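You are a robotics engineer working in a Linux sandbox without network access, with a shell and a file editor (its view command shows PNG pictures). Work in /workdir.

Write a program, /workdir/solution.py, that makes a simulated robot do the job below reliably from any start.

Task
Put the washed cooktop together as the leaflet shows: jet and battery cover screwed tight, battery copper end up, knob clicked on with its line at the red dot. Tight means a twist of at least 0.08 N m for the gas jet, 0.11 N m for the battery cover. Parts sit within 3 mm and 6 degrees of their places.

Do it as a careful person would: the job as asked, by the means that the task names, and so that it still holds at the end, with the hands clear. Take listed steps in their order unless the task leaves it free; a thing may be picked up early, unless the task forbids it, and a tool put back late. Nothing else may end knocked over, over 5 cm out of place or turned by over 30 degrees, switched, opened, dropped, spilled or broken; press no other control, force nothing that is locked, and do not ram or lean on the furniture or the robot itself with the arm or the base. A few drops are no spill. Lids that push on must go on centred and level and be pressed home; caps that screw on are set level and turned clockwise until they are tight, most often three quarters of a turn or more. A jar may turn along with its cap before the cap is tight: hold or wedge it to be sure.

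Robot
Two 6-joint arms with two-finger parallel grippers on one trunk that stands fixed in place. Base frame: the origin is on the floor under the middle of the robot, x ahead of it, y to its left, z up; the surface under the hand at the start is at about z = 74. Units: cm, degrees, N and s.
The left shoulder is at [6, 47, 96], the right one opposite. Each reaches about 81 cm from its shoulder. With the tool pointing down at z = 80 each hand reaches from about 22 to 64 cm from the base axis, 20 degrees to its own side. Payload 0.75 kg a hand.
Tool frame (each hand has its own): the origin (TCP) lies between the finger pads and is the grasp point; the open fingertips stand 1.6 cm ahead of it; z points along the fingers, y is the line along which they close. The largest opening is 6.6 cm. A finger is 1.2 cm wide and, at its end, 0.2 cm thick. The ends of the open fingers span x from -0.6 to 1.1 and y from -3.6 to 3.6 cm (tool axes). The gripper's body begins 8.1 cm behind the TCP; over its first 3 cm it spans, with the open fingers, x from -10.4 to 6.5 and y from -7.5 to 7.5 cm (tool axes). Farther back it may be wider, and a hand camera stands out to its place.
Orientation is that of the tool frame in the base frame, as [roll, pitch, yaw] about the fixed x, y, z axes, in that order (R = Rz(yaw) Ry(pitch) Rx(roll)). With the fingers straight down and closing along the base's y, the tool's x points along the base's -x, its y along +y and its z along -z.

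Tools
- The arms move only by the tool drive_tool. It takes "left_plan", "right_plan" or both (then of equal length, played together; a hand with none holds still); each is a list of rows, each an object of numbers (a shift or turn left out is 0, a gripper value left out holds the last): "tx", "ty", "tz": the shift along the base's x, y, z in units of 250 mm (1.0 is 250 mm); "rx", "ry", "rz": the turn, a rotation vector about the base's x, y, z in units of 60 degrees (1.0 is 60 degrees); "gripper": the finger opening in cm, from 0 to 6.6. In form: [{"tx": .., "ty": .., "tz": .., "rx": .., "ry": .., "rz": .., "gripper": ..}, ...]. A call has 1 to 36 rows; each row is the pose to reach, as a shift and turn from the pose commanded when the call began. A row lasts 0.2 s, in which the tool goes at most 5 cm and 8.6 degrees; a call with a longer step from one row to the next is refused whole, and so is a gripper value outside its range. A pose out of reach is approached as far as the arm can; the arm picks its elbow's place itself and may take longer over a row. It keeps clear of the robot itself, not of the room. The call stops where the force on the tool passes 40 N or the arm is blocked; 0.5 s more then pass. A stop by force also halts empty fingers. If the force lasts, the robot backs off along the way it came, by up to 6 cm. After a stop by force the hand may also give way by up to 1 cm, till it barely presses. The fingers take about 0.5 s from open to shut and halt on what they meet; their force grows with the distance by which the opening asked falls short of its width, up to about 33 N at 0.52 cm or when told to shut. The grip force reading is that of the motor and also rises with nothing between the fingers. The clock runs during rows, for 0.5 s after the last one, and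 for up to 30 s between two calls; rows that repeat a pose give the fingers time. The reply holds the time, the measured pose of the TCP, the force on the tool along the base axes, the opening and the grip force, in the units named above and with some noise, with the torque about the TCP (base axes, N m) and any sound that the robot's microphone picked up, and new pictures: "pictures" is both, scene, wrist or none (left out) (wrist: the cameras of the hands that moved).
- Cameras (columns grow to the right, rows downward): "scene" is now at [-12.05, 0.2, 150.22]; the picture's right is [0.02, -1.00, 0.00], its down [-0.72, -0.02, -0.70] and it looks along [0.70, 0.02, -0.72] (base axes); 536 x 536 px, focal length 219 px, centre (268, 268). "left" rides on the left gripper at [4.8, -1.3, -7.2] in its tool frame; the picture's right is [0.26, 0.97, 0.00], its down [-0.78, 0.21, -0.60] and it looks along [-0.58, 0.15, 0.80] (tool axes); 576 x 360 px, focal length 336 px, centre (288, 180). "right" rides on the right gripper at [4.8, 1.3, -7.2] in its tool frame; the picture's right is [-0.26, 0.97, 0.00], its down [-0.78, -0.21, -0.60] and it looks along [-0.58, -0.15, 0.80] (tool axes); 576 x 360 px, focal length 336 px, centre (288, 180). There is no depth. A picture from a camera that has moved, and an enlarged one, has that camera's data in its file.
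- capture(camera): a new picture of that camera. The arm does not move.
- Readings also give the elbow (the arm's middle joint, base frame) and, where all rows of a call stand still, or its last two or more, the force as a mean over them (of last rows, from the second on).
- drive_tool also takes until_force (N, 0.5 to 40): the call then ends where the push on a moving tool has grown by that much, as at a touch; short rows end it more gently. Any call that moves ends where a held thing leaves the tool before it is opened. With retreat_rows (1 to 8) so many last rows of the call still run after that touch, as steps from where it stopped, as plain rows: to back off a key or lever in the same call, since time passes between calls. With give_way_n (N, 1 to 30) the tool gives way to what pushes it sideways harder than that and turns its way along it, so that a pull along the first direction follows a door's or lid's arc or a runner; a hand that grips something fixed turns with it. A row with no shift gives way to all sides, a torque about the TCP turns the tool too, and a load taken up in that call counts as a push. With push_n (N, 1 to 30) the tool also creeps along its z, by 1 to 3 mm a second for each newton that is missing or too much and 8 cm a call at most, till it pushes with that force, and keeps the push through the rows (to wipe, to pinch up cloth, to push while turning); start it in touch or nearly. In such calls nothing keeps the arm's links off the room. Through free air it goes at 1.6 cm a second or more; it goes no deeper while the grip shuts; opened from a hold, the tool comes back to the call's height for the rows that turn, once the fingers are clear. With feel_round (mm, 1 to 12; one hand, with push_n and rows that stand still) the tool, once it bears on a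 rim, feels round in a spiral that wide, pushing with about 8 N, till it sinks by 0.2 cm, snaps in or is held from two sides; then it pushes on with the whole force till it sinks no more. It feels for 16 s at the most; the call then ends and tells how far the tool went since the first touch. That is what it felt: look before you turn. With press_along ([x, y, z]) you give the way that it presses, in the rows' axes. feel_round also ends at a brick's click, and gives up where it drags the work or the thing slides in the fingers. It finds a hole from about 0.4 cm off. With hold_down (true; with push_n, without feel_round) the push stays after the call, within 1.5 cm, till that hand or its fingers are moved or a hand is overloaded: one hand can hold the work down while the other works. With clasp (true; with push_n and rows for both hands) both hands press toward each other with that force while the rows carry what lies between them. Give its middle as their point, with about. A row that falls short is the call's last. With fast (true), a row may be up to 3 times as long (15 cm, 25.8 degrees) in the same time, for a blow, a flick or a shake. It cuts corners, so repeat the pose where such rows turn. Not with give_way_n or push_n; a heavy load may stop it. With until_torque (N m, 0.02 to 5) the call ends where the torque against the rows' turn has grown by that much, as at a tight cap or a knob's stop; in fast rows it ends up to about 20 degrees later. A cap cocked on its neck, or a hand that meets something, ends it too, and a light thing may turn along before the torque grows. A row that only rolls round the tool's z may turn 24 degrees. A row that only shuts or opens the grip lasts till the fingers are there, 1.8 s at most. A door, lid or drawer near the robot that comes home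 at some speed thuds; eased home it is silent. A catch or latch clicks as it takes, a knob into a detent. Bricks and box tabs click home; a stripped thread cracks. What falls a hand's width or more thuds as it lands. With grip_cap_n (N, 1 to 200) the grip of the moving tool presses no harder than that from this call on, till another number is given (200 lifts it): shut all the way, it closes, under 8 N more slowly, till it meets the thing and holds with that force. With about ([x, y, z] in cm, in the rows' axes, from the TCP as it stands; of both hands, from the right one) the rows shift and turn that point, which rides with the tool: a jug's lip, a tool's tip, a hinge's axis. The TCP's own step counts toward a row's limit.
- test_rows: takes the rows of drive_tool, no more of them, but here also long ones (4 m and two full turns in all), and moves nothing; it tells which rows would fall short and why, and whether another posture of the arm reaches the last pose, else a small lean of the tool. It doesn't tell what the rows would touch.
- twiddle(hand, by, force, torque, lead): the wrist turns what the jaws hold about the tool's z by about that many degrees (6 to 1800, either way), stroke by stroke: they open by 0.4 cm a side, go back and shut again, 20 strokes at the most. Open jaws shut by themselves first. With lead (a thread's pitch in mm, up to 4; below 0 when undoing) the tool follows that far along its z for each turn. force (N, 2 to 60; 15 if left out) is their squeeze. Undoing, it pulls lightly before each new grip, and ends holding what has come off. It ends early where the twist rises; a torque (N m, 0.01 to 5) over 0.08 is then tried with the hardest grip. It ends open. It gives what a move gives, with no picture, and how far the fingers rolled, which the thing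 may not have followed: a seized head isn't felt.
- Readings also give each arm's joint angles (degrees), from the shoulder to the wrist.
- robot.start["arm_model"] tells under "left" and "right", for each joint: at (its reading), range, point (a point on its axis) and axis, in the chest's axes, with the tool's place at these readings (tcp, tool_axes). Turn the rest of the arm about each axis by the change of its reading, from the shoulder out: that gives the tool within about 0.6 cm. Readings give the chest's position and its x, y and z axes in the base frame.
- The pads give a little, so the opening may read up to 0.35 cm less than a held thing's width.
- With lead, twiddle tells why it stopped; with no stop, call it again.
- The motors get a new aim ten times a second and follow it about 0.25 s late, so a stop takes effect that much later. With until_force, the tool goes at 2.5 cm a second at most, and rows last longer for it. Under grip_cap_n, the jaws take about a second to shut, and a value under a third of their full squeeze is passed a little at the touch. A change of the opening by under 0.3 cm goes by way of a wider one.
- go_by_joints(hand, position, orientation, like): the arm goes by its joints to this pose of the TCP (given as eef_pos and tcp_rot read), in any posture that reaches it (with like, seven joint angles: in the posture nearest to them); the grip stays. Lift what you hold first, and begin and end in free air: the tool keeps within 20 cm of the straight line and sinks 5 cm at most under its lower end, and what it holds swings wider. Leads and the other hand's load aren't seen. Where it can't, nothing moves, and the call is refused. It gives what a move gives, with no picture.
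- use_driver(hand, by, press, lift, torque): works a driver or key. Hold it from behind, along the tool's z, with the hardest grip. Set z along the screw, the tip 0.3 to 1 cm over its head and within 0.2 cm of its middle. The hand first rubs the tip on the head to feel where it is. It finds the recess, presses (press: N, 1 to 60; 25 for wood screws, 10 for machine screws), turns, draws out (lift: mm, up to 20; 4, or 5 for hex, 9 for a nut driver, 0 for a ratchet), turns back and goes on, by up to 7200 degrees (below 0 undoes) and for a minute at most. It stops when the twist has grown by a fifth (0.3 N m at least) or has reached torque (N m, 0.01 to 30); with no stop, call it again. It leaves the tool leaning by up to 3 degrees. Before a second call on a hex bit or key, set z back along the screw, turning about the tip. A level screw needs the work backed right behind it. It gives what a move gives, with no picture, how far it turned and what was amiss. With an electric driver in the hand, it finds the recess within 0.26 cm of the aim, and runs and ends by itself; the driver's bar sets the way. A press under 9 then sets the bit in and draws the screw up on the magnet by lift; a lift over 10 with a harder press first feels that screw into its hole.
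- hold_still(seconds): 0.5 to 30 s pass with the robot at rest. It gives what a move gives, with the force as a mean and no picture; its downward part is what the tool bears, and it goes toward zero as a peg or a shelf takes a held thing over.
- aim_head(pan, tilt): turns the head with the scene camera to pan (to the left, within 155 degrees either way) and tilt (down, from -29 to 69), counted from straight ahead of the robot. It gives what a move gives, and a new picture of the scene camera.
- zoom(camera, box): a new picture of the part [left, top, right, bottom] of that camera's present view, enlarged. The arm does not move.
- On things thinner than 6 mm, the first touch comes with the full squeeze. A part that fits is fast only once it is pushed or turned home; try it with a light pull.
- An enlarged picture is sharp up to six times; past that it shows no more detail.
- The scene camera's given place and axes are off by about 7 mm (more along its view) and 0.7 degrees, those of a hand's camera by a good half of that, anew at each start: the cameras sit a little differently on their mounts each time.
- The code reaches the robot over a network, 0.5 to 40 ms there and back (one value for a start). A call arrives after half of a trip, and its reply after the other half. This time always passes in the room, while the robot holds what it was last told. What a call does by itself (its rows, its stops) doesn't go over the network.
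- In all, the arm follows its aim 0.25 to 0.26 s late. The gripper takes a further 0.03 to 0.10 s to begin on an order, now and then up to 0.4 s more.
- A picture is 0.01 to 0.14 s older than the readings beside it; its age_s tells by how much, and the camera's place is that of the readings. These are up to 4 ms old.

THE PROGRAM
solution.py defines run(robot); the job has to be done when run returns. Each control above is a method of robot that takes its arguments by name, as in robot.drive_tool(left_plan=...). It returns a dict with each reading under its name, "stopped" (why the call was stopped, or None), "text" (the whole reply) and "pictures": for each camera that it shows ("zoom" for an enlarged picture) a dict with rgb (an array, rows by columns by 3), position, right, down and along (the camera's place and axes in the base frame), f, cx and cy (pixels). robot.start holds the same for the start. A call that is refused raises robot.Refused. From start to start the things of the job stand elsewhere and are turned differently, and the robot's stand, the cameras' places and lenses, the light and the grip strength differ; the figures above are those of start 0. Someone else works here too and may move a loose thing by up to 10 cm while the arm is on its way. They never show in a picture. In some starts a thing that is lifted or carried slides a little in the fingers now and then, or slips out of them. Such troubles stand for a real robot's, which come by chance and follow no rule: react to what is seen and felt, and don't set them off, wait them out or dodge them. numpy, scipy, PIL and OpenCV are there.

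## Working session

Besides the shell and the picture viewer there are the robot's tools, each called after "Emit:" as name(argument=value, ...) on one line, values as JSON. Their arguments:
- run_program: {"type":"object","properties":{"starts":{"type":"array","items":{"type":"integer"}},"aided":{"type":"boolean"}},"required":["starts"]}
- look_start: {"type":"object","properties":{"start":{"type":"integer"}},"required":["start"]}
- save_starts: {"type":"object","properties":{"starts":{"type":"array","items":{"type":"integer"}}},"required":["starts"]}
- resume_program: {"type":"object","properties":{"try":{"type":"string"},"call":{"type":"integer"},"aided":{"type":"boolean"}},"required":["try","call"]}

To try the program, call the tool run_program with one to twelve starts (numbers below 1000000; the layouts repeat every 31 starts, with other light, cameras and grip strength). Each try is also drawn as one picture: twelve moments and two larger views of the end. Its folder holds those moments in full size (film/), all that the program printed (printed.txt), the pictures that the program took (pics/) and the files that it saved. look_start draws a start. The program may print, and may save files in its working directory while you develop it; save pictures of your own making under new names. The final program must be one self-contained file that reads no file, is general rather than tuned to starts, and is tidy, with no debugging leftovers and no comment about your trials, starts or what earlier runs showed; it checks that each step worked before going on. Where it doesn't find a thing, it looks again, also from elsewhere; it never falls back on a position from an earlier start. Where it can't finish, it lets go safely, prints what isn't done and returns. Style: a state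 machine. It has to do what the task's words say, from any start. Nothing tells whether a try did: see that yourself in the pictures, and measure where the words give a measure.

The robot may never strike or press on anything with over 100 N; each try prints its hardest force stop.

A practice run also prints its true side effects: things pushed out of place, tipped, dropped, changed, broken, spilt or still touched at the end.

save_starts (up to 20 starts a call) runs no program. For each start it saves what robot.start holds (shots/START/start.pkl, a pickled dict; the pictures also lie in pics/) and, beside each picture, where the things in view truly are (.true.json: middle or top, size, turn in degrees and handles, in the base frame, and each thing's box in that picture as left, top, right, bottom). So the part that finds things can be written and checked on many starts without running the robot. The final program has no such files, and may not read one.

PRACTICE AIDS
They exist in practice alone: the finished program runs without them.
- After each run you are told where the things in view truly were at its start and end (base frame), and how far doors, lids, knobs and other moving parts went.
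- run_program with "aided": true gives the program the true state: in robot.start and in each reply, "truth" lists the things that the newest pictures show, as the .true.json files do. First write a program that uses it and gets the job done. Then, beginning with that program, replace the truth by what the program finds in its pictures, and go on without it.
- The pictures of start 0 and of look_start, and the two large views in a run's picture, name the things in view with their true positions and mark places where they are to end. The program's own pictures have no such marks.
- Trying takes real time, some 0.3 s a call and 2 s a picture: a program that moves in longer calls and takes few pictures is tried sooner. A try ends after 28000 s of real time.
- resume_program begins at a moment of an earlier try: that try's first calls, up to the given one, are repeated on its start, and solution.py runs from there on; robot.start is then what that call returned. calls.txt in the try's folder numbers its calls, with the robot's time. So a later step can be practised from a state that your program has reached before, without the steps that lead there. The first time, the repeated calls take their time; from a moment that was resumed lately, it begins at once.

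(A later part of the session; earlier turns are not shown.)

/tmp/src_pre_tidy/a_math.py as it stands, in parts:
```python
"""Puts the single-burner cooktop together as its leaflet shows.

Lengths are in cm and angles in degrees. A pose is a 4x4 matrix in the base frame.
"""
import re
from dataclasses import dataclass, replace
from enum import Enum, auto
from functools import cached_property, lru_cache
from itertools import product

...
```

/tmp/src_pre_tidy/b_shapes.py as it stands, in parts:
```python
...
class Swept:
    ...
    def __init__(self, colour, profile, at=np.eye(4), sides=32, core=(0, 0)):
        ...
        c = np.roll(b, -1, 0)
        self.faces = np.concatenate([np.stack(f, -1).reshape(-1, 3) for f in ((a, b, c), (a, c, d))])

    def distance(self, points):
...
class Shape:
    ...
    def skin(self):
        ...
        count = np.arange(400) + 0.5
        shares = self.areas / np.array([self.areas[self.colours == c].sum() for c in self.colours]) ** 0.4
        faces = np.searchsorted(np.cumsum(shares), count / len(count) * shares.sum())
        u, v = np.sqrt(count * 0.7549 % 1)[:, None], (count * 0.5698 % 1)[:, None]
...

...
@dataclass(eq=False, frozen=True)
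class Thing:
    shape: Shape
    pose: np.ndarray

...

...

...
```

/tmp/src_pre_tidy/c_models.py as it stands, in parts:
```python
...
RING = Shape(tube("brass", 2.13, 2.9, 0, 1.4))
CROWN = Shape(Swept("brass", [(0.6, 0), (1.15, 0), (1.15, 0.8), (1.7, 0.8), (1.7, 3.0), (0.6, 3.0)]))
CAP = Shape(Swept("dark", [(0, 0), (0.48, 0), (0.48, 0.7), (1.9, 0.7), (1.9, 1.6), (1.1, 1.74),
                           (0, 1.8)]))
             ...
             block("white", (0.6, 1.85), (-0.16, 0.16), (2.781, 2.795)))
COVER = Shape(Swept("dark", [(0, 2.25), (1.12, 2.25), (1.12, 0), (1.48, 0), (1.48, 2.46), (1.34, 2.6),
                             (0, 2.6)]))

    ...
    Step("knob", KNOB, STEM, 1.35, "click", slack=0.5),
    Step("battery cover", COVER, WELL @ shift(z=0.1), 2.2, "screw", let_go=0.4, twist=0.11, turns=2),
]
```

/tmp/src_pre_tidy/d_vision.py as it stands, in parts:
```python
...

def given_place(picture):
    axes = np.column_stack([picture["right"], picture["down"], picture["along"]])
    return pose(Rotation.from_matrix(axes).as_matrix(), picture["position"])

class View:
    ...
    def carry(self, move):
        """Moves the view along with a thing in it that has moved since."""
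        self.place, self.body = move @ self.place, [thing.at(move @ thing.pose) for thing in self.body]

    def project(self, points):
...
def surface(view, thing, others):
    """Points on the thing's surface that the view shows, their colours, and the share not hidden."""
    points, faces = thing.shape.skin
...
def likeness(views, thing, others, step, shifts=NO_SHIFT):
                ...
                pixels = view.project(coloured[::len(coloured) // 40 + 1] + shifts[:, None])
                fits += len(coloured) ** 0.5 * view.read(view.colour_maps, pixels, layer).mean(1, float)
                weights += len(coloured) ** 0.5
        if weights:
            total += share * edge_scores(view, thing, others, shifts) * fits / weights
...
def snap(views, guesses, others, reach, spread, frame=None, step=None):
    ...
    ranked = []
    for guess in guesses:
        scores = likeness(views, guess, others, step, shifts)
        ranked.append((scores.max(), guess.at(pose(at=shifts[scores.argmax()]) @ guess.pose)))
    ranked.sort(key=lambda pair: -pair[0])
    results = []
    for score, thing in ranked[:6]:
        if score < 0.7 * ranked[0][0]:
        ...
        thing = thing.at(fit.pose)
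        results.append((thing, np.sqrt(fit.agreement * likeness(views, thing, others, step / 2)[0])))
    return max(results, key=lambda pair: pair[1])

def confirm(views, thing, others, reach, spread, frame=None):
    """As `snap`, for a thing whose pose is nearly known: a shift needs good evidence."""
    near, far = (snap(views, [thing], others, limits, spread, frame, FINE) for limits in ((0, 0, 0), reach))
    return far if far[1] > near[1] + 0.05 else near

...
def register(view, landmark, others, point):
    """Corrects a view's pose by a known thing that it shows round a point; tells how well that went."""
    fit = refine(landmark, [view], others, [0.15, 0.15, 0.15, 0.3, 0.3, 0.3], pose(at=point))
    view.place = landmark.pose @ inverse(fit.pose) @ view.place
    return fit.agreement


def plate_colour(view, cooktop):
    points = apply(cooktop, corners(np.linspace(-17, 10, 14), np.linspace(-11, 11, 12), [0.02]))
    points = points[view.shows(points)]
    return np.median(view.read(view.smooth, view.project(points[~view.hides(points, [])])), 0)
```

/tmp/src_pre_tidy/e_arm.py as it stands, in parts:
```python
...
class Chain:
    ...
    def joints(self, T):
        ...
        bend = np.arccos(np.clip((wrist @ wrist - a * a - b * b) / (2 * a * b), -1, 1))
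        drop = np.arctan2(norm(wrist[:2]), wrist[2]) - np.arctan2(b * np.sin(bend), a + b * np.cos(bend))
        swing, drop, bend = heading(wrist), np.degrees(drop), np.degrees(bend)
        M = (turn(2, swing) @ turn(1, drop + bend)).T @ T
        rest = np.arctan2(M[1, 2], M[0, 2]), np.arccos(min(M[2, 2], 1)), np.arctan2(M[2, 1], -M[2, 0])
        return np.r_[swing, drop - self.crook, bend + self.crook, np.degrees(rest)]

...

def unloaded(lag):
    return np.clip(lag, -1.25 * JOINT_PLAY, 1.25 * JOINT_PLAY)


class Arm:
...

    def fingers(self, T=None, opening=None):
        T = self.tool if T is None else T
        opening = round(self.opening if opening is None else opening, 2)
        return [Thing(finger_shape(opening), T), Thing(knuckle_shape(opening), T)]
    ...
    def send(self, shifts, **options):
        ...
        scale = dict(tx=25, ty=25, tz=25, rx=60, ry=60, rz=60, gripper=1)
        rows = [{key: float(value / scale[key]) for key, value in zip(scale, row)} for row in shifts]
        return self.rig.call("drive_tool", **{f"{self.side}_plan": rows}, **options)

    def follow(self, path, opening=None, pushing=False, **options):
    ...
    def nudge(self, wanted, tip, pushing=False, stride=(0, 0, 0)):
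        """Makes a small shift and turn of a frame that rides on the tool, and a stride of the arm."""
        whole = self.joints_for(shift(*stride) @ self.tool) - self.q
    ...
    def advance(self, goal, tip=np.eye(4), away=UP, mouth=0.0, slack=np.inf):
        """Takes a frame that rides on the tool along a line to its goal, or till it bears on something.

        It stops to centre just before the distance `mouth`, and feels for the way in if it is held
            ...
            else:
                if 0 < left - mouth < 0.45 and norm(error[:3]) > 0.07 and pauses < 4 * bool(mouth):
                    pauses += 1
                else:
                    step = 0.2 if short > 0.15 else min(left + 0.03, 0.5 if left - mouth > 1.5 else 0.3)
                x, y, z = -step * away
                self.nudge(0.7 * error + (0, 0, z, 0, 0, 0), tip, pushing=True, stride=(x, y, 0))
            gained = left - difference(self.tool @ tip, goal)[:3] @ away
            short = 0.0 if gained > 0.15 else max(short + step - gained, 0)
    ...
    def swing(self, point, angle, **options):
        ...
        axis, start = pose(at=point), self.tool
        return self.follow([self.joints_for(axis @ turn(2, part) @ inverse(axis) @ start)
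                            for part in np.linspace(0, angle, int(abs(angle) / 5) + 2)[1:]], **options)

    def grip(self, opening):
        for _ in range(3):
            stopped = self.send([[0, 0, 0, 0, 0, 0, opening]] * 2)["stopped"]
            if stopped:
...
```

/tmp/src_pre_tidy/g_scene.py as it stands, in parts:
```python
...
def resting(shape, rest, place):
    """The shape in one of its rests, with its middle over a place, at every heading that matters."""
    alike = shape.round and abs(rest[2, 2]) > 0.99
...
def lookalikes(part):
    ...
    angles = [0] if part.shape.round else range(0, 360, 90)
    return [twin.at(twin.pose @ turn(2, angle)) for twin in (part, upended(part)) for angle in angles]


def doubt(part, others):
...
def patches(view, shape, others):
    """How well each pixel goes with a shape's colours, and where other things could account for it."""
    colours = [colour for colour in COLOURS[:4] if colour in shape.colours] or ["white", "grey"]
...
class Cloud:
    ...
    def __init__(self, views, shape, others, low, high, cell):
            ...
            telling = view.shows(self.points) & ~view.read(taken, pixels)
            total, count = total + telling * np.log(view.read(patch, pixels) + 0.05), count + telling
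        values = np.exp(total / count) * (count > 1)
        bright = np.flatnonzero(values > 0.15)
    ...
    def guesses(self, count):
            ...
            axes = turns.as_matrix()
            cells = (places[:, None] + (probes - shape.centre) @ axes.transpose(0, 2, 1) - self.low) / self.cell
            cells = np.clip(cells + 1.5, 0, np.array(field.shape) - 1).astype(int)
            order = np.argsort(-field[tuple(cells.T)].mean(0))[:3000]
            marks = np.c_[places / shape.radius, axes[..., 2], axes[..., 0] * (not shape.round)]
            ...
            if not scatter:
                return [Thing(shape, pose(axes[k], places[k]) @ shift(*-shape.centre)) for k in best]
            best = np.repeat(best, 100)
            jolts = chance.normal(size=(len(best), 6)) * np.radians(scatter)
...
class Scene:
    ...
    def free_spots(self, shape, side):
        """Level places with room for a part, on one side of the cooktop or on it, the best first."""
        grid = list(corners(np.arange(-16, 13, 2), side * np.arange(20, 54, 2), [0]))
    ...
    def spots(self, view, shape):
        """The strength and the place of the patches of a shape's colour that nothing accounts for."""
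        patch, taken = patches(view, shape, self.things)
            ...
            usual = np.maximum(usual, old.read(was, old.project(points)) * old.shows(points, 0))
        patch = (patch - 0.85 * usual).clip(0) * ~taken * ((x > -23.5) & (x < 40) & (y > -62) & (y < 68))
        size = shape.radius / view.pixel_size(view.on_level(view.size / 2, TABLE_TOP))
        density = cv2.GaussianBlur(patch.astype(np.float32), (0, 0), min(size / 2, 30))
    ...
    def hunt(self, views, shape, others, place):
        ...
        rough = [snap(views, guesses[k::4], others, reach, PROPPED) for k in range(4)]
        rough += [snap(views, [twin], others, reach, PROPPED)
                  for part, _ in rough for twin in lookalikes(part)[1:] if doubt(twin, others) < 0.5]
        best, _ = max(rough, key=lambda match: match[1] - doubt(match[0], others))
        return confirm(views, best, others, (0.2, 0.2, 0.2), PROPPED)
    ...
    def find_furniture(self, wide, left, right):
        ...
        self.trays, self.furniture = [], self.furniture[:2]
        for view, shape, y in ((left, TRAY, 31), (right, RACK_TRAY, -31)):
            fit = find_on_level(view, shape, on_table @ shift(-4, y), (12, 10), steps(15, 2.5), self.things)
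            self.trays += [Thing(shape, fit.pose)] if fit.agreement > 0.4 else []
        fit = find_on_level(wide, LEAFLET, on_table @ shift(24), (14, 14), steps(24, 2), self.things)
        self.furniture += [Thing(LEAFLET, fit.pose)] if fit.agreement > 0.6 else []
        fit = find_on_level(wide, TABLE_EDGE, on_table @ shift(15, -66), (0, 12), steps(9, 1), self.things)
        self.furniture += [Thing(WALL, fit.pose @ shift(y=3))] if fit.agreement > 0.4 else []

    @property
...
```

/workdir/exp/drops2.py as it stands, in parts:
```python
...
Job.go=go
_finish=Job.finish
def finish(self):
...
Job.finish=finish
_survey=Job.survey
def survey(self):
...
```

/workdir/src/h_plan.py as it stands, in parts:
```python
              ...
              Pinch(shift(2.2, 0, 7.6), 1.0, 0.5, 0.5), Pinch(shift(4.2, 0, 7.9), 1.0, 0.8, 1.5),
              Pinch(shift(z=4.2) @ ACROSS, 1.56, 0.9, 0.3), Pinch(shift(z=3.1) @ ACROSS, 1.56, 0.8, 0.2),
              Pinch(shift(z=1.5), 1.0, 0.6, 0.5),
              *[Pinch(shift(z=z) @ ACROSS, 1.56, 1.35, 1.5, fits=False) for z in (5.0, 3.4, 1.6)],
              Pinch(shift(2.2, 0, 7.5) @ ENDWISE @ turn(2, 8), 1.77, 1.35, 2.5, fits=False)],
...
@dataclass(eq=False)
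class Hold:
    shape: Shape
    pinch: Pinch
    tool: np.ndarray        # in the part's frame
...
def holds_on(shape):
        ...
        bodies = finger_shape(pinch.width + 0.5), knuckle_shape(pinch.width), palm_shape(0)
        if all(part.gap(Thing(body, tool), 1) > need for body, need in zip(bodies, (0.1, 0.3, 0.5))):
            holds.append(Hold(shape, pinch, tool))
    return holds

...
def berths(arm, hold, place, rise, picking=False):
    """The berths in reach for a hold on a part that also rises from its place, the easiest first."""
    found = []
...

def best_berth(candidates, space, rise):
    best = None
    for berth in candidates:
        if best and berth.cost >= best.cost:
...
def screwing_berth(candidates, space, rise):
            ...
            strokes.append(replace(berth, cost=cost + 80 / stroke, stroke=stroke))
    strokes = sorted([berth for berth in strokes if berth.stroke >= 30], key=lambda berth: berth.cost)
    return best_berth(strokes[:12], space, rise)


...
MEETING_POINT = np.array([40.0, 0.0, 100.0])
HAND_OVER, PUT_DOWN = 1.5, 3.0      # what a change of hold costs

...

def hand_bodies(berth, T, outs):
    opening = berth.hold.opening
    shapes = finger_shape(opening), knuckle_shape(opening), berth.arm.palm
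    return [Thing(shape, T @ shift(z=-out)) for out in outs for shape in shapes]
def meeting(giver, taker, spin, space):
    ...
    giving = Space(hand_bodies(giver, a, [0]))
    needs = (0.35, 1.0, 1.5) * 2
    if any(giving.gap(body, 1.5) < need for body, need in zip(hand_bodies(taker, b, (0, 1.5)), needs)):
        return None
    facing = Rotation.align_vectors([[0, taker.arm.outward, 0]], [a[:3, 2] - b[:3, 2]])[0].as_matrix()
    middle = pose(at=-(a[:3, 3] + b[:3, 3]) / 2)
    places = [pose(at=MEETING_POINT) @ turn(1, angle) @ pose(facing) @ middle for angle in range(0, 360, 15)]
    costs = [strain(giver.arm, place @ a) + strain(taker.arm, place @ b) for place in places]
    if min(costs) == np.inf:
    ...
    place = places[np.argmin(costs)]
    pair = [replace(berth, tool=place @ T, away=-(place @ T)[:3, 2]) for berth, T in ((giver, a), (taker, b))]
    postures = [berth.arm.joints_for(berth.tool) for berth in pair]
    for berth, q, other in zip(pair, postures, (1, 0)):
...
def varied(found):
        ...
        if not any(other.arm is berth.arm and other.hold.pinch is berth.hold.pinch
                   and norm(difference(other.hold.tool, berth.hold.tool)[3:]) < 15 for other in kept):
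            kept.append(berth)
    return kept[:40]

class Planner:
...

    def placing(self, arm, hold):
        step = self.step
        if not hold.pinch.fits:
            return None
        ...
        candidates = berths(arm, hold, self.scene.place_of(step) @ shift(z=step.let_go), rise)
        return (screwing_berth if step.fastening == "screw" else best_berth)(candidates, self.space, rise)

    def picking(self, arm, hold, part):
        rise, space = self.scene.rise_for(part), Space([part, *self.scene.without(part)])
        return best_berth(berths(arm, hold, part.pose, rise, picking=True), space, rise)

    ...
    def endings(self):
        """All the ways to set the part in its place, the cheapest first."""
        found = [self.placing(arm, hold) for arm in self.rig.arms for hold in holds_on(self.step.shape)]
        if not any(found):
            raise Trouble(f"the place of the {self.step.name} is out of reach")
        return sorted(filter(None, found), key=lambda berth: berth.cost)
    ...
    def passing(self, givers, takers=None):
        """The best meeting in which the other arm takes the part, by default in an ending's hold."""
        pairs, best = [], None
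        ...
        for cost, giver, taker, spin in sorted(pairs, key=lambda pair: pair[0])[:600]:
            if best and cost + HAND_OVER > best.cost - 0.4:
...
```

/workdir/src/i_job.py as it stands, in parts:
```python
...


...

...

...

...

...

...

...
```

```bash
cd /workdir; cat > /tmp/e2.py <<'EOF'
exec(open('/workdir/dev/ed.py').read())
sub('src/a_math.py',('''"""Puts the single-burner cooktop together as its leaflet shows.

Lengths are in cm and angles in degrees. A pose is a 4x4 matrix in the base frame.
"""''','''"""Puts the single-burner cooktop together as its leaflet shows.

The job is the state machine `Job` at the end of this file. It first calibrates both arms by the
cooktop and finds the parts by matching their models with the pictures. Then, for each step of the
leaflet, it picks the part up, measures it in the hand, seats and fastens it, lets go, and checks by
eye that it sits in its place. Whatever goes amiss raises `Trouble` and leads to the state RECOVER.

Lengths are in cm and angles in degrees. A pose is a 4x4 matrix in the base frame.
"""'''))
sub('src/b_shapes.py',
('''        self.faces = np.concatenate([np.stack(f, -1).reshape(-1, 3) for f in ((a, b, c), (a, c, d))])
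''','''        self.faces = np.concatenate([np.stack(half, -1).reshape(-1, 3)
                                     for half in ((a, b, c), (a, c, d))])
'''),
('''        shares = self.areas / np.array([self.areas[self.colours == c].sum() for c in self.colours]) ** 0.4
''','''        totals = np.array([self.areas[self.colours == colour].sum() for colour in self.colours])
        shares = self.areas / totals ** 0.4
'''),
('''class Thing:
    shape: Shape''','''class Thing:
    """A shape in some pose."""
    shape: Shape'''))
sub('src/c_models.py',
('''CROWN = Shape(Swept("brass", [(0.6, 0), (1.15, 0), (1.15, 0.8), (1.7, 0.8), (1.7, 3.0), (0.6, 3.0)]))
''','''CROWN = Shape(Swept("brass", [(0.6, 0), (1.15, 0), (1.15, 0.8), (1.7, 0.8), (1.7, 3), (0.6, 3)]))
'''),
('''(1.48, 0), (1.48, 2.46), (1.34, 2.6),
                             (0, 2.6)]))''','''(1.48, 0), (1.48, 2.46),
                             (1.34, 2.6), (0, 2.6)]))'''),
('''    Step("battery cover", COVER, WELL @ shift(z=0.1), 2.2, "screw", let_go=0.4, twist=0.11, turns=2),
''','''    Step("battery cover", COVER, WELL @ shift(z=0.1), 2.2, "screw",
         let_go=0.4, twist=0.11, turns=2),
'''))
sub('src/d_vision.py',
('''        self.place, self.body = move @ self.place, [thing.at(move @ thing.pose) for thing in self.body]
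''','''        self.place = move @ self.place
        self.body = [thing.at(move @ thing.pose) for thing in self.body]
'''),
('''"""Points on the thing's surface that the view shows, their colours, and the share not hidden."""''','''"""Points on the thing's surface that the view shows, their colours, and the share in sight."""'''),
('''                fits += len(coloured) ** 0.5 * view.read(view.colour_maps, pixels, layer).mean(1, float)
                weights += len(coloured) ** 0.5
''','''                weight = len(coloured) ** 0.5
                fits += weight * view.read(view.colour_maps, pixels, layer).mean(1, float)
                weights += weight
'''),
('''        results.append((thing, np.sqrt(fit.agreement * likeness(views, thing, others, step / 2)[0])))
''','''        alike = likeness(views, thing, others, step / 2)[0]
        results.append((thing, np.sqrt(fit.agreement * alike)))
'''),
('''    near, far = (snap(views, [thing], others, limits, spread, frame, FINE) for limits in ((0, 0, 0), reach))
''','''    near = snap(views, [thing], others, (0, 0, 0), spread, frame, FINE)
    far = snap(views, [thing], others, reach, spread, frame, FINE)
'''),
('''    """Corrects a view's pose by a known thing that it shows round a point; tells how well that went."""''','''    """Corrects a view's pose by a known thing that it shows round a point."""'''),
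('''    view.place = landmark.pose @ inverse(fit.pose) @ view.place
    return fit.agreement
''','''    view.place = landmark.pose @ inverse(fit.pose) @ view.place
'''),
('''def plate_colour(view, cooktop):
''','''def plate_colour(view, cooktop):
    """How a camera shows the cooktop's steel, against which all colours are judged."""
'''),
('''def given_place(picture):
''','''def given_place(picture):
    """The camera's pose as it comes with a picture."""
'''))
sub('src/e_arm.py',
('''        drop = np.arctan2(norm(wrist[:2]), wrist[2]) - np.arctan2(b * np.sin(bend), a + b * np.cos(bend))
''','''        drop = np.arctan2(norm(wrist[:2]), wrist[2])
        drop -= np.arctan2(b * np.sin(bend), a + b * np.cos(bend))
'''),
('''        rest = np.arctan2(M[1, 2], M[0, 2]), np.arccos(min(M[2, 2], 1)), np.arctan2(M[2, 1], -M[2, 0])
''','''        rest = [np.arctan2(M[1, 2], M[0, 2]), np.arccos(min(M[2, 2], 1)),
                np.arctan2(M[2, 1], -M[2, 0])]
'''),
('''        rows = [{key: float(value / scale[key]) for key, value in zip(scale, row)} for row in shifts]
''','''        rows = [{key: float(value / scale[key]) for key, value in zip(scale, row)}
                for row in shifts]
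'''),
('''"""Makes a small shift and turn of a frame that rides on the tool, and a stride of the arm."""''','''"""Shifts and turns a frame that rides on the tool a little, while the arm may stride on."""'''),
('''"""Takes a frame that rides on the tool along a line to its goal, or till it bears on something.
''','''"""Takes a frame that rides on the tool along a line to its goal, or till it is held up.
'''),
('''                if 0 < left - mouth < 0.45 and norm(error[:3]) > 0.07 and pauses < 4 * bool(mouth):
                    pauses += 1
                else:
                    step = 0.2 if short > 0.15 else min(left + 0.03, 0.5 if left - mouth > 1.5 else 0.3)
''','''                if 0 < left - mouth < 0.45 and norm(error[:3]) > 0.07 and pauses < 4 * bool(mouth):
                    pauses += 1
                elif short > 0.15:
                    step = 0.2
                else:
                    step = min(left + 0.03, 0.5 if left - mouth > 1.5 else 0.3)
'''),
('''        return self.follow([self.joints_for(axis @ turn(2, part) @ inverse(axis) @ start)
                            for part in np.linspace(0, angle, int(abs(angle) / 5) + 2)[1:]], **options)
''','''        path = [self.joints_for(axis @ turn(2, part) @ inverse(axis) @ start)
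                for part in np.linspace(0, angle, int(abs(angle) / 5) + 2)[1:]]
        return self.follow(path, **options)
'''),
('''def unloaded(lag):
''','''def unloaded(lag):
    """The lags as they are when the hand bears on nothing."""
'''),
('''    def grip(self, opening):
''','''    def grip(self, opening):
        """Shuts the fingers, or opens them and makes sure that they did."""
'''),
('''    def fingers(self, T=None, opening=None):
''','''    def fingers(self, T=None, opening=None):
        """The fingers and their knuckles as things."""
'''))
sub('src/g_scene.py',
('''"""The shape in one of its rests, with its middle over a place, at every heading that matters."""''','''"""The shape in one of its rests, with its middle over a place, at all headings that differ."""'''),
('''    return [twin.at(twin.pose @ turn(2, angle)) for twin in (part, upended(part)) for angle in angles]
''','''    return [twin.at(twin.pose @ turn(2, angle))
            for twin in (part, upended(part)) for angle in angles]
'''),
('''"""How well each pixel goes with a shape's colours, and where other things could account for it."""''','''"""How well each pixel goes with a shape's colours, and where other things account for that."""'''),
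('''            total, count = total + telling * np.log(view.read(patch, pixels) + 0.05), count + telling
''','''            total = total + telling * np.log(view.read(patch, pixels) + 0.05)
            count = count + telling
'''),
('''            cells = (places[:, None] + (probes - shape.centre) @ axes.transpose(0, 2, 1) - self.low) / self.cell
            cells = np.clip(cells + 1.5, 0, np.array(field.shape) - 1).astype(int)
''','''            points = places[:, None] + (probes - shape.centre) @ axes.transpose(0, 2, 1)
            cells = (points - self.low) / self.cell
            cells = np.clip(cells + 1.5, 0, np.array(field.shape) - 1).astype(int)
'''),
('''                return [Thing(shape, pose(axes[k], places[k]) @ shift(*-shape.centre)) for k in best]
''','''                to_foot = shift(*-shape.centre)
                return [Thing(shape, pose(axes[k], places[k]) @ to_foot) for k in best]
'''),
('''"""Level places with room for a part, on one side of the cooktop or on it, the best first."""''','''"""Level places with room for a part, beside the cooktop or on it, the best first."""'''),
('''"""The strength and the place of the patches of a shape's colour that nothing accounts for."""''','''"""The strengths and places of patches of a shape's colour that nothing accounts for."""'''),
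('''        patch = (patch - 0.85 * usual).clip(0) * ~taken * ((x > -23.5) & (x < 40) & (y > -62) & (y < 68))
''','''        on_table = (x > -23.5) & (x < 40) & (y > -62) & (y < 68)
        patch = (patch - 0.85 * usual).clip(0) * ~taken * on_table
'''),
('''        rough += [snap(views, [twin], others, reach, PROPPED)
                  for part, _ in rough for twin in lookalikes(part)[1:] if doubt(twin, others) < 0.5]
''','''        rough += [snap(views, [twin], others, reach, PROPPED) for part, _ in rough
                  for twin in lookalikes(part)[1:] if doubt(twin, others) < 0.5]
'''),
('''        for view, shape, y in ((left, TRAY, 31), (right, RACK_TRAY, -31)):
            fit = find_on_level(view, shape, on_table @ shift(-4, y), (12, 10), steps(15, 2.5), self.things)
            self.trays += [Thing(shape, fit.pose)] if fit.agreement > 0.4 else []
        fit = find_on_level(wide, LEAFLET, on_table @ shift(24), (14, 14), steps(24, 2), self.things)
        self.furniture += [Thing(LEAFLET, fit.pose)] if fit.agreement > 0.6 else []
        fit = find_on_level(wide, TABLE_EDGE, on_table @ shift(15, -66), (0, 12), steps(9, 1), self.things)
        self.furniture += [Thing(WALL, fit.pose @ shift(y=3))] if fit.agreement > 0.4 else []
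''','''
        def find(view, shape, round_about, reach, yaws, least):
            place = on_table @ shift(*round_about)
            fit = find_on_level(view, shape, place, reach, yaws, self.things)
            return [Thing(shape, fit.pose)] if fit.agreement > least else []

        self.trays += find(left, TRAY, (-4, 31), (12, 10), steps(15, 2.5), 0.4)
        self.trays += find(right, RACK_TRAY, (-4, -31), (12, 10), steps(15, 2.5), 0.4)
        self.furniture += find(wide, LEAFLET, (24, 0), (14, 14), steps(24, 2), 0.6)
        for edge in find(wide, TABLE_EDGE, (15, -66), (0, 12), steps(9, 1), 0.4):
            self.furniture.append(Thing(WALL, edge.pose @ shift(y=3)))
'''),
('''        for guess in guesses:
            others = self.things + [other for other in guesses if norm(other.centre - guess.centre) > 2]
            if self.has_room_for(guess, self.mistaken, 1.0):
                part, score = max((snap([view], [guess], others, (0.4, 0.4, 0), (.3, .3, .01, 1, 1, 2), step=0.3)
                                   for view in views), key=lambda match: match[1])
''','''        reach, spread = (0.4, 0.4, 0), (0.3, 0.3, 0.01, 1, 1, 2)
        for guess in guesses:
            rest = [other for other in guesses if norm(other.centre - guess.centre) > 2]
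            if self.has_room_for(guess, self.mistaken, 1.0):
                matches = [snap([view], [guess], self.things + rest, reach, spread, step=0.3)
                           for view in views]
                part, score = max(matches, key=lambda match: match[1])
'''))
sub('src/h_plan.py',
('''              Pinch(shift(z=4.2) @ ACROSS, 1.56, 0.9, 0.3), Pinch(shift(z=3.1) @ ACROSS, 1.56, 0.8, 0.2),
              Pinch(shift(z=1.5), 1.0, 0.6, 0.5),
''','''              Pinch(shift(z=4.2) @ ACROSS, 1.56, 0.9, 0.3),
              Pinch(shift(z=3.1) @ ACROSS, 1.56, 0.8, 0.2), Pinch(shift(z=1.5), 1.0, 0.6, 0.5),
'''),
('''        if all(part.gap(Thing(body, tool), 1) > need for body, need in zip(bodies, (0.1, 0.3, 0.5))):
''','''        if all(part.gap(Thing(body, tool), 1) > need
               for body, need in zip(bodies, (0.1, 0.3, 0.5))):
'''),
('''"""The berths in reach for a hold on a part that also rises from its place, the easiest first."""''','''"""The berths in reach for a hold on a part that is to rise too, the easiest first."""'''),
('''    strokes = sorted([berth for berth in strokes if berth.stroke >= 30], key=lambda berth: berth.cost)
    return best_berth(strokes[:12], space, rise)
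''','''    strokes.sort(key=lambda berth: berth.cost)
    return best_berth([berth for berth in strokes if berth.stroke >= 30][:12], space, rise)
'''),
('''    needs = (0.35, 1.0, 1.5) * 2
    if any(giving.gap(body, 1.5) < need for body, need in zip(hand_bodies(taker, b, (0, 1.5)), needs)):
        return None
    facing = Rotation.align_vectors([[0, taker.arm.outward, 0]], [a[:3, 2] - b[:3, 2]])[0].as_matrix()
    middle = pose(at=-(a[:3, 3] + b[:3, 3]) / 2)
    places = [pose(at=MEETING_POINT) @ turn(1, angle) @ pose(facing) @ middle for angle in range(0, 360, 15)]
''','''    taking, needs = hand_bodies(taker, b, (0, 1.5)), (0.35, 1.0, 1.5) * 2
    if any(giving.gap(body, 1.5) < need for body, need in zip(taking, needs)):
        return None
    facing = Rotation.align_vectors([[0, taker.arm.outward, 0]], [a[:3, 2] - b[:3, 2]])[0]
    between = pose(facing.as_matrix()) @ pose(at=-(a[:3, 3] + b[:3, 3]) / 2)
    places = [pose(at=MEETING_POINT) @ turn(1, angle) @ between for angle in range(0, 360, 15)]
'''),
('''    pair = [replace(berth, tool=place @ T, away=-(place @ T)[:3, 2]) for berth, T in ((giver, a), (taker, b))]
''','''    pair = [replace(berth, tool=T, away=-T[:3, 2])
            for berth, T in ((giver, place @ a), (taker, place @ b))]
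'''),
('''                   and norm(difference(other.hold.tool, berth.hold.tool)[3:]) < 15 for other in kept):
''','''                   and norm(difference(other.hold.tool, berth.hold.tool)[3:]) < 15
                   for other in kept):
'''),
('''    def placing(self, arm, hold):
''','''    def placing(self, arm, hold):
        """The best berth in which an arm sets the part in its place by a hold, or None."""
'''),
('''        return (screwing_berth if step.fastening == "screw" else best_berth)(candidates, self.space, rise)
''','''        choose = screwing_berth if step.fastening == "screw" else best_berth
        return choose(candidates, self.space, rise)
'''),
('''    def picking(self, arm, hold, part):
''','''    def picking(self, arm, hold, part):
        """The best berth in which an arm picks a part up by a hold, or None."""
'''),
('''        found = [self.placing(arm, hold) for arm in self.rig.arms for hold in holds_on(self.step.shape)]
''','''        found = [self.placing(arm, hold)
                 for arm in self.rig.arms for hold in holds_on(self.step.shape)]
'''),
('''"""The best meeting in which the other arm takes the part, by default in an ending's hold."""''','''"""The best meeting in which the other arm takes the part; by default, to set it in."""'''),
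('''"""The first of two meetings that bring the part back to the giver's arm in a better hold."""''','''"""The first of two meetings that bring the part back to the giver in a better hold."""'''),
('''        takers = [Berth(other, hold, 0, None, hold.pinch.cost) for hold in holds_on(self.step.shape)[::7]]
''','''        takers = [Berth(other, hold, 0, None, hold.pinch.cost)
                  for hold in holds_on(self.step.shape)[::7]]
'''),
('''"""A free place for a held part, and the berth there; if `useful`, one with a direct pick."""''','''"""The cost, a free place for a held part and the berth; if `useful`, with a direct pick."""'''),
('''        for spot, rest in product(self.scene.free_spots(shape, arm.outward), firm if useful else shape.rests):
''','''        spots = self.scene.free_spots(shape, arm.outward)
        for spot, rest in product(spots, firm if useful else shape.rests):
'''),
('''                    cost = pick.cost + PUT_DOWN + self.putting_down(pick.arm, pick.hold, taken=part)[0]
''','''                    cost = pick.cost + PUT_DOWN
                    cost += self.putting_down(pick.arm, pick.hold, taken=part)[0]
'''),
('''class Hold:
    shape: Shape''','''class Hold:
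    """A pinch together with the way in which the hand stands to the part."""
    shape: Shape'''),
('''def best_berth(candidates, space, rise):
''','''def best_berth(candidates, space, rise):
    """The cheapest of some sorted berths that has room, or None."""
'''),
('''def hand_bodies(berth, T, outs):
''','''def hand_bodies(berth, T, outs):
    """The open hand of a berth as things, at some distances back from a tool pose."""
'''),
('HAND_OVER, PUT_DOWN = 1.5, 3.0      # what a change of hold costs','PASSING_COST, RESTING_COST = 1.5, 3.0   # of a change of hold: from hand to hand, and on the table'),
('+ HAND_OVER','+ PASSING_COST'),('+ PUT_DOWN','+ RESTING_COST'),('* PUT_DOWN','* RESTING_COST'))
sub('src/i_job.py',('+ HAND_OVER','+ PASSING_COST'),
('''        swung = [part.at(pinch @ turn(1, angle) @ inverse(pinch) @ part.pose) for angle in steps(48, 6)]
''','''        swung = [part.at(pinch @ turn(1, angle) @ inverse(pinch) @ part.pose)
                 for angle in steps(48, 6)]
'''),
('''(0, 0, 26), (20, 36, 24), (-4, 58, 24)]''','''(0, 0, 26),
              (20, 36, 24), (-4, 58, 24)]'''),
('''        self.stops = 0                          # strokes that the twist has stopped since it ran free
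''','''        self.stops = 0                          # strokes stopped by the twist since it ran free
'''),
('''"""The torque at which the next stroke is to stop; it sinks while the fingers slip sooner."""''','''"""The torque at which the next stroke is to stop; it sinks if the fingers slip sooner."""'''),
('''        start, axis = arm.tool, self.held.pose[:3, 3]
        stopped = arm.swing(axis, -self.berth.stroke, pushing=first, until_torque=self.screwing.limit)
''','''        start, axis, limit = arm.tool, self.held.pose[:3, 3], self.screwing.limit
        stopped = arm.swing(axis, -self.berth.stroke, pushing=first, until_torque=limit)
'''),
('''        return self.rig.look("scene", self.head_lens, lambda: self.head, self.head_steel, target, radius)
''','''        return self.rig.look("scene", self.head_lens, lambda: self.head, self.head_steel,
                             target, radius)
'''),
('''        q = vantage(arm, thing, self.scene.without(thing), views, (19, 25, 31) if radius else (32, 38))
''','''        distances = (19, 25, 31) if radius else (32, 38)
        q = vantage(arm, thing, self.scene.without(thing), views, distances)
'''),
('''"""Looks for missing parts, in any position, at the strongest patches in the head's views."""''','''"""Looks for missing parts, in any position, where the head's views hint at them."""'''),
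('''"""Views of a part by both hands, set right by the cooktop; the free one moves `count` times."""''','''"""Both hands' views of a part, set right by the cooktop; one hand moves `count` times."""'''),
('''        self.berth = replace(self.berth, hold=replace(self.berth.hold, tool=inverse(self.load.pose)))
''','''        hold = replace(self.berth.hold, tool=inverse(self.load.pose))
        self.berth = replace(self.berth, hold=hold)
'''),
('''"""How far the part that was let go is from its place: sideways, upwards and by what angle."""''','''"""The misplacement of the part that was let go; infinite if it is not to be seen."""'''),
('''        part, score = snap(self.second_looks(left, looks), [left, left.at(place)], self.scene.things,
''','''        views = self.second_looks(left, looks)
        part, score = snap(views, [left, left.at(place)], self.scene.things,
'''),
('''        fit = find_on_level(view, COOKTOP, shift(50, 0, TABLE_TOP + PLATE_HEIGHT), (16, 14), steps(9, 3))
''','''        ahead = shift(50, 0, TABLE_TOP + PLATE_HEIGHT)
        fit = find_on_level(view, COOKTOP, ahead, (16, 14), steps(9, 3))
'''),
('''                seen = arm.look()
                found = line_up(seen, self.scene.cooktop, 10 if len(colours) < 3 else 5, (3, 3, 3, 5, 5, 5))
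''','''                seen, angle = arm.look(), 10 if len(colours) < 3 else 5
                found = line_up(seen, self.scene.cooktop, angle, (3, 3, 3, 5, 5, 5))
'''),
('''                    weights = np.linalg.cholesky(found.information + 1e-6 * np.eye(6)).T
                    sightings.append(Sighting(arm, arm.q, inverse(seen.place) @ found.pose, weights))
''','''                    weights = np.linalg.cholesky(found.information + 1e-6 * np.eye(6)).T
                    from_camera = inverse(seen.place) @ found.pose
                    sightings.append(Sighting(arm, arm.q, from_camera, weights))
'''),
('''        part = min(parts, key=lambda part: self.planner.fetching(part)[0]) if parts[1:] else parts[0]
''','''        if len(parts) > 1:
            parts.sort(key=lambda part: self.planner.fetching(part)[0])
        part = parts[0]
'''),
('''        part, arm = self.part, self.arm
        self.park(self.free_arm)
        self.approach(self.berth)
        seen, score = confirm([arm.look()], part, self.scene.without(part), (0.6, 0.6, 0), JUST_SEEN)
''','''        part, arm, others = self.part, self.arm, self.scene.without(self.part)
        self.park(self.free_arm)
        self.approach(self.berth)
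        seen, score = confirm([arm.look()], part, others, (0.6, 0.6, 0), JUST_SEEN)
'''),
('''            q = self.arm.joints_for(self.goal(self.step.let_go) @ self.berth.hold.tool)
            if not allowed(q) or self.planner.space.room(self.arm, q, self.berth.hold.opening) < 0.4:
''','''            hold = self.berth.hold
            q = self.arm.joints_for(self.goal(self.step.let_go) @ hold.tool)
            if not allowed(q) or self.planner.space.room(self.arm, q, hold.opening) < 0.4:
'''),
('''        return {None: State.CHECK, "click": State.CLICK, "screw": State.START_THREAD}[step.fastening]
''','''        return {"click": State.CLICK, "screw": State.START_THREAD}.get(step.fastening, State.CHECK)
'''),
('''    def go(self, arm, q, opening=None):
''','''    def go(self, arm, q, opening=None):
        """Takes an arm to a posture, clear of all that is known."""
'''),
('''    def missing(self):
''','''    def missing(self):
        """The shapes of the parts that are still needed and have not been found."""
'''))
EOF
python3 /tmp/e2.py; awk 'length>100 {print FILENAME":"FNR": "length": "$0}' src/*.py; ./build.sh; python3 dev/lint.py; cat > dev/astdiff.py <<'EOF'
import ast,sys,glob
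def funcs(d):
    t=ast.parse(''.join(open(f).read() for f in sorted(glob.glob(d+'/*.py')))); out={}
    def walk(n,p):
        for c in n.body:
            if isinstance(c,ast.ClassDef): walk(c,p+c.name+'.')
            elif isinstance(c,ast.FunctionDef):
                if ast.get_docstring(c): c.body=c.body[1:]
                out[p+c.name]=ast.unparse(c)
            elif isinstance(c,ast.Assign): out[p+ast.unparse(c.targets[0])]=ast.unparse(c)
    walk(t,''); return out
a,b=funcs(sys.argv[1]),funcs(sys.argv[2])
print([k for k in {**a,**b} if a.get(k)!=b.get(k)])
EOF
python3 dev/astdiff.py /tmp/src_pre_tidy src; cat /tmp/cmp.py; cat dev/p3.py
```

```text
2427 solution.py
undefined set()
unused ['align', 'check', 'click', 'finish', 'hand_over', 'insert', 'put_down', 'recover', 'start_thread', 'survey', 'tighten']
self attrs missing set()
['Swept.__init__', 'Shape.skin', 'CROWN', 'View.carry', 'likeness', 'snap', 'confirm', 'register', 'Chain.joints', 'Arm.advance', 'Arm.swing', 'Cloud.__init__', 'Cloud.guesses', 'Scene.spots', 'Scene.find_furniture', 'Scene.find_expected', 'screwing_berth', '(HAND_OVER, PUT_DOWN)', 'meeting', 'Planner.placing', 'Planner.passing', 'Planner.putting_down', 'Planner.fetching', 'Job.stroke', 'Job.watch', 'Job.measure_load', 'Job.measure_seat', 'Job.calibrate', 'Job.choose', 'Job.pick', 'Job.carry', 'Job.align', 'Job.insert', '(PASSING_COST, RESTING_COST)']
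exec(open('/workdir/dev/lc.py').read().split("if __name__")[0])
out=[];t=time.process_time()
for f in sorted(glob.glob('/workdir/runs/028_start12[14]/o*_closer_*.pkl')):
    D=dump(f); sc=scene_of(D); p,s=sc.look_closer(D['v'],D['g'][0]); out.append(np.r_[s,p.centre])
print('cpu',time.process_time()-t); np.save(sys.argv[1],out)
# which rests can be fetched: p3.py START shape-names...
exec(open('/workdir/dev/layout.py').read())
rig=Rig(Fake(0)); n=int(sys.argv[1])
def desc(b): return '%s%d l%d'%(b.arm.side[0],PINCHES[b.hold.shape].index(b.hold.pinch),180-tilt(b.tool))
for name in sys.argv[2:]:
    k=[i for i,s in enumerate(STEPS) if s.shape is SH[name]][0]; st=STEPS[k]; sc=true_scene(n)
    for s in STEPS[:k+1]:
        P=[p for p in sc.loose if p.shape is s.shape]
        if P: sc.loose.remove(P[0])
        if s is not st: sc.fitted.append(Thing(s.shape,sc.place_of(s)))
    pl=Planner(rig,sc,st)
    spots=[sc.free_spots(st.shape,side)[0] for side in (1,-1)]
    for rest in st.shape.rests:
        out=[]; t=time.time()
        for spot in spots:
            R=resting(st.shape,rest,spot)
            for p in R[1::8] or R:
                sc.loose.append(p); c,pick=pl.fetching(p); o='--'
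                if pick:
                    pp=pl.placing(pick.arm,pick.hold)
                    if pp and pp.cost+pick.cost<c+.01: o='D'
                    else:
                        m=pl.passing([pick]); o='HO' if m and m.cost<c+.01 else 'PUT'
                    o+=' %s %.1f'%(desc(pick),c)
                elif any(pl.picking(a,h,p) for a in rig.arms for h in holds_on(p.shape)): o='pick-only'
                out.append(o); sc.loose.remove(p)
        print(name,int(tilt(rest)),' | '.join(out),'%.0fs'%(time.time()-t),flush=True)
```

```bash
cd /workdir; export OMP_NUM_THREADS=1 OPENBLAS_NUM_THREADS=1; (python3 /tmp/cmp.py /tmp/c.npy; python3 -c "
import numpy as np; a=np.load('/tmp/a.npy'); c=np.load('/tmp/c.npy'); print(np.abs(a-c).max(0))") & (python3 dev/p3.py 0 support knob; python3 dev/survey_replay.py runs/028_start114 runs/028_start121); wait
python3 - <<'EOF'
s=open('/workdir/exp/drops2.py').read()
a=s.index('_finish=Job.finish'); b=s.index('_survey=Job.survey')
s=s[:a]+'''_recover=Job.recover
def recover(self):
    if self.troubles>=4 and not self.load and not self.seated and not any(p.shape is self.step.shape for p in self.scene.loose) or self.troubles>=7:
        LOG('GAVE UP',self.step.name); return None
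    return _recover(self)
Job.recover=recover
'''+s[b:]
open('/workdir/exp/drops3.py','w').write(s)
EOF
sed "s/__P__/0.4/" exp/drops3.py > /tmp/d3.py; ./build.sh exp/trace.py /tmp/d3.py
```

```text
support 0 D l2 l48 2.3 | D l2 l48 2.9 | D l2 l48 2.2 | HO r3 l0 5.5 | D r2 l41 1.8 | HO r0 l18 3.9 3s
support 89 HO l8 l0 4.2 | HO l8 l0 4.2 | HO l9 l0 4.0 | HO r9 l5 4.9 | HO r7 l5 5.2 | HO r7 l0 4.9 3s
support 89 HO l9 l0 4.2 | HO l9 l0 4.2 | HO l8 l0 4.0 | HO r7 l0 4.7 | HO r9 l0 4.7 | HO r9 l0 4.5 3s
support 89 D l2 l36 2.5 | D l3 l30 2.7 | D l2 l36 2.3 | HO r10 l19 5.3 | HO r3 l30 4.6 | D r2 l36 2.3 1s
support 58 HO l0 l1 2.9 | HO l0 l1 2.9 | HO l0 l13 3.0 | HO r1 l4 3.8 | HO r0 l16 3.6 | HO r0 l1 3.4 6s
cpu 19.370159906999998
[0.00518746 0.03966901 0.01272256 0.07161794]
support 178 HO l5 l30 3.1 | HO l5 l30 3.1 | HO l5 l12 3.2 | HO r5 l30 3.6 | HO r6 l4 3.6 | HO r6 l7 3.7 9s
knob 0 D l0 l30 1.2 | D l0 l30 0.9 | D l0 l30 1.0 | D r0 l6 0.1 | D r0 l6 0.3 | D r0 l11 0.3 2s
knob 128 HO l6 l3 2.9 | HO l6 l9 2.9 | HO l6 l2 3.0 | HO r6 l8 3.6 | HO r6 l3 3.5 | HO r6 l2 3.4 4s
knob 128 HO l6 l8 2.8 | HO l6 l8 2.9 | HO l6 l2 2.7 | HO r6 l9 3.5 | HO r6 l2 3.6 | HO r6 l3 3.5 4s
knob 179 HO l5 l24 3.0 | HO l5 l17 3.0 | HO l6 l18 2.9 | HO r5 l0 3.5 | HO r6 l0 3.4 | HO r5 l12 3.5 6s
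knob 93 D l0 l45 2.0 | D l0 l45 2.5 | D l0 l57 2.2 | D r3 l27 2.9 | D r0 l45 2.2 | D r0 l57 2.0 2s
knob 93 HO l5 l20 2.9 | HO l5 l3 3.0 | HO l5 l26 2.9 | HO r5 l2 3.6 | HO r5 l3 3.7 | HO r5 l3 3.7 7s
028_start114 14 lost [] extra [] 20s
028_start121 13 lost [('battery', [50.4, -43.9, 76.9], '')] extra [] 21s
2573 solution.py
```

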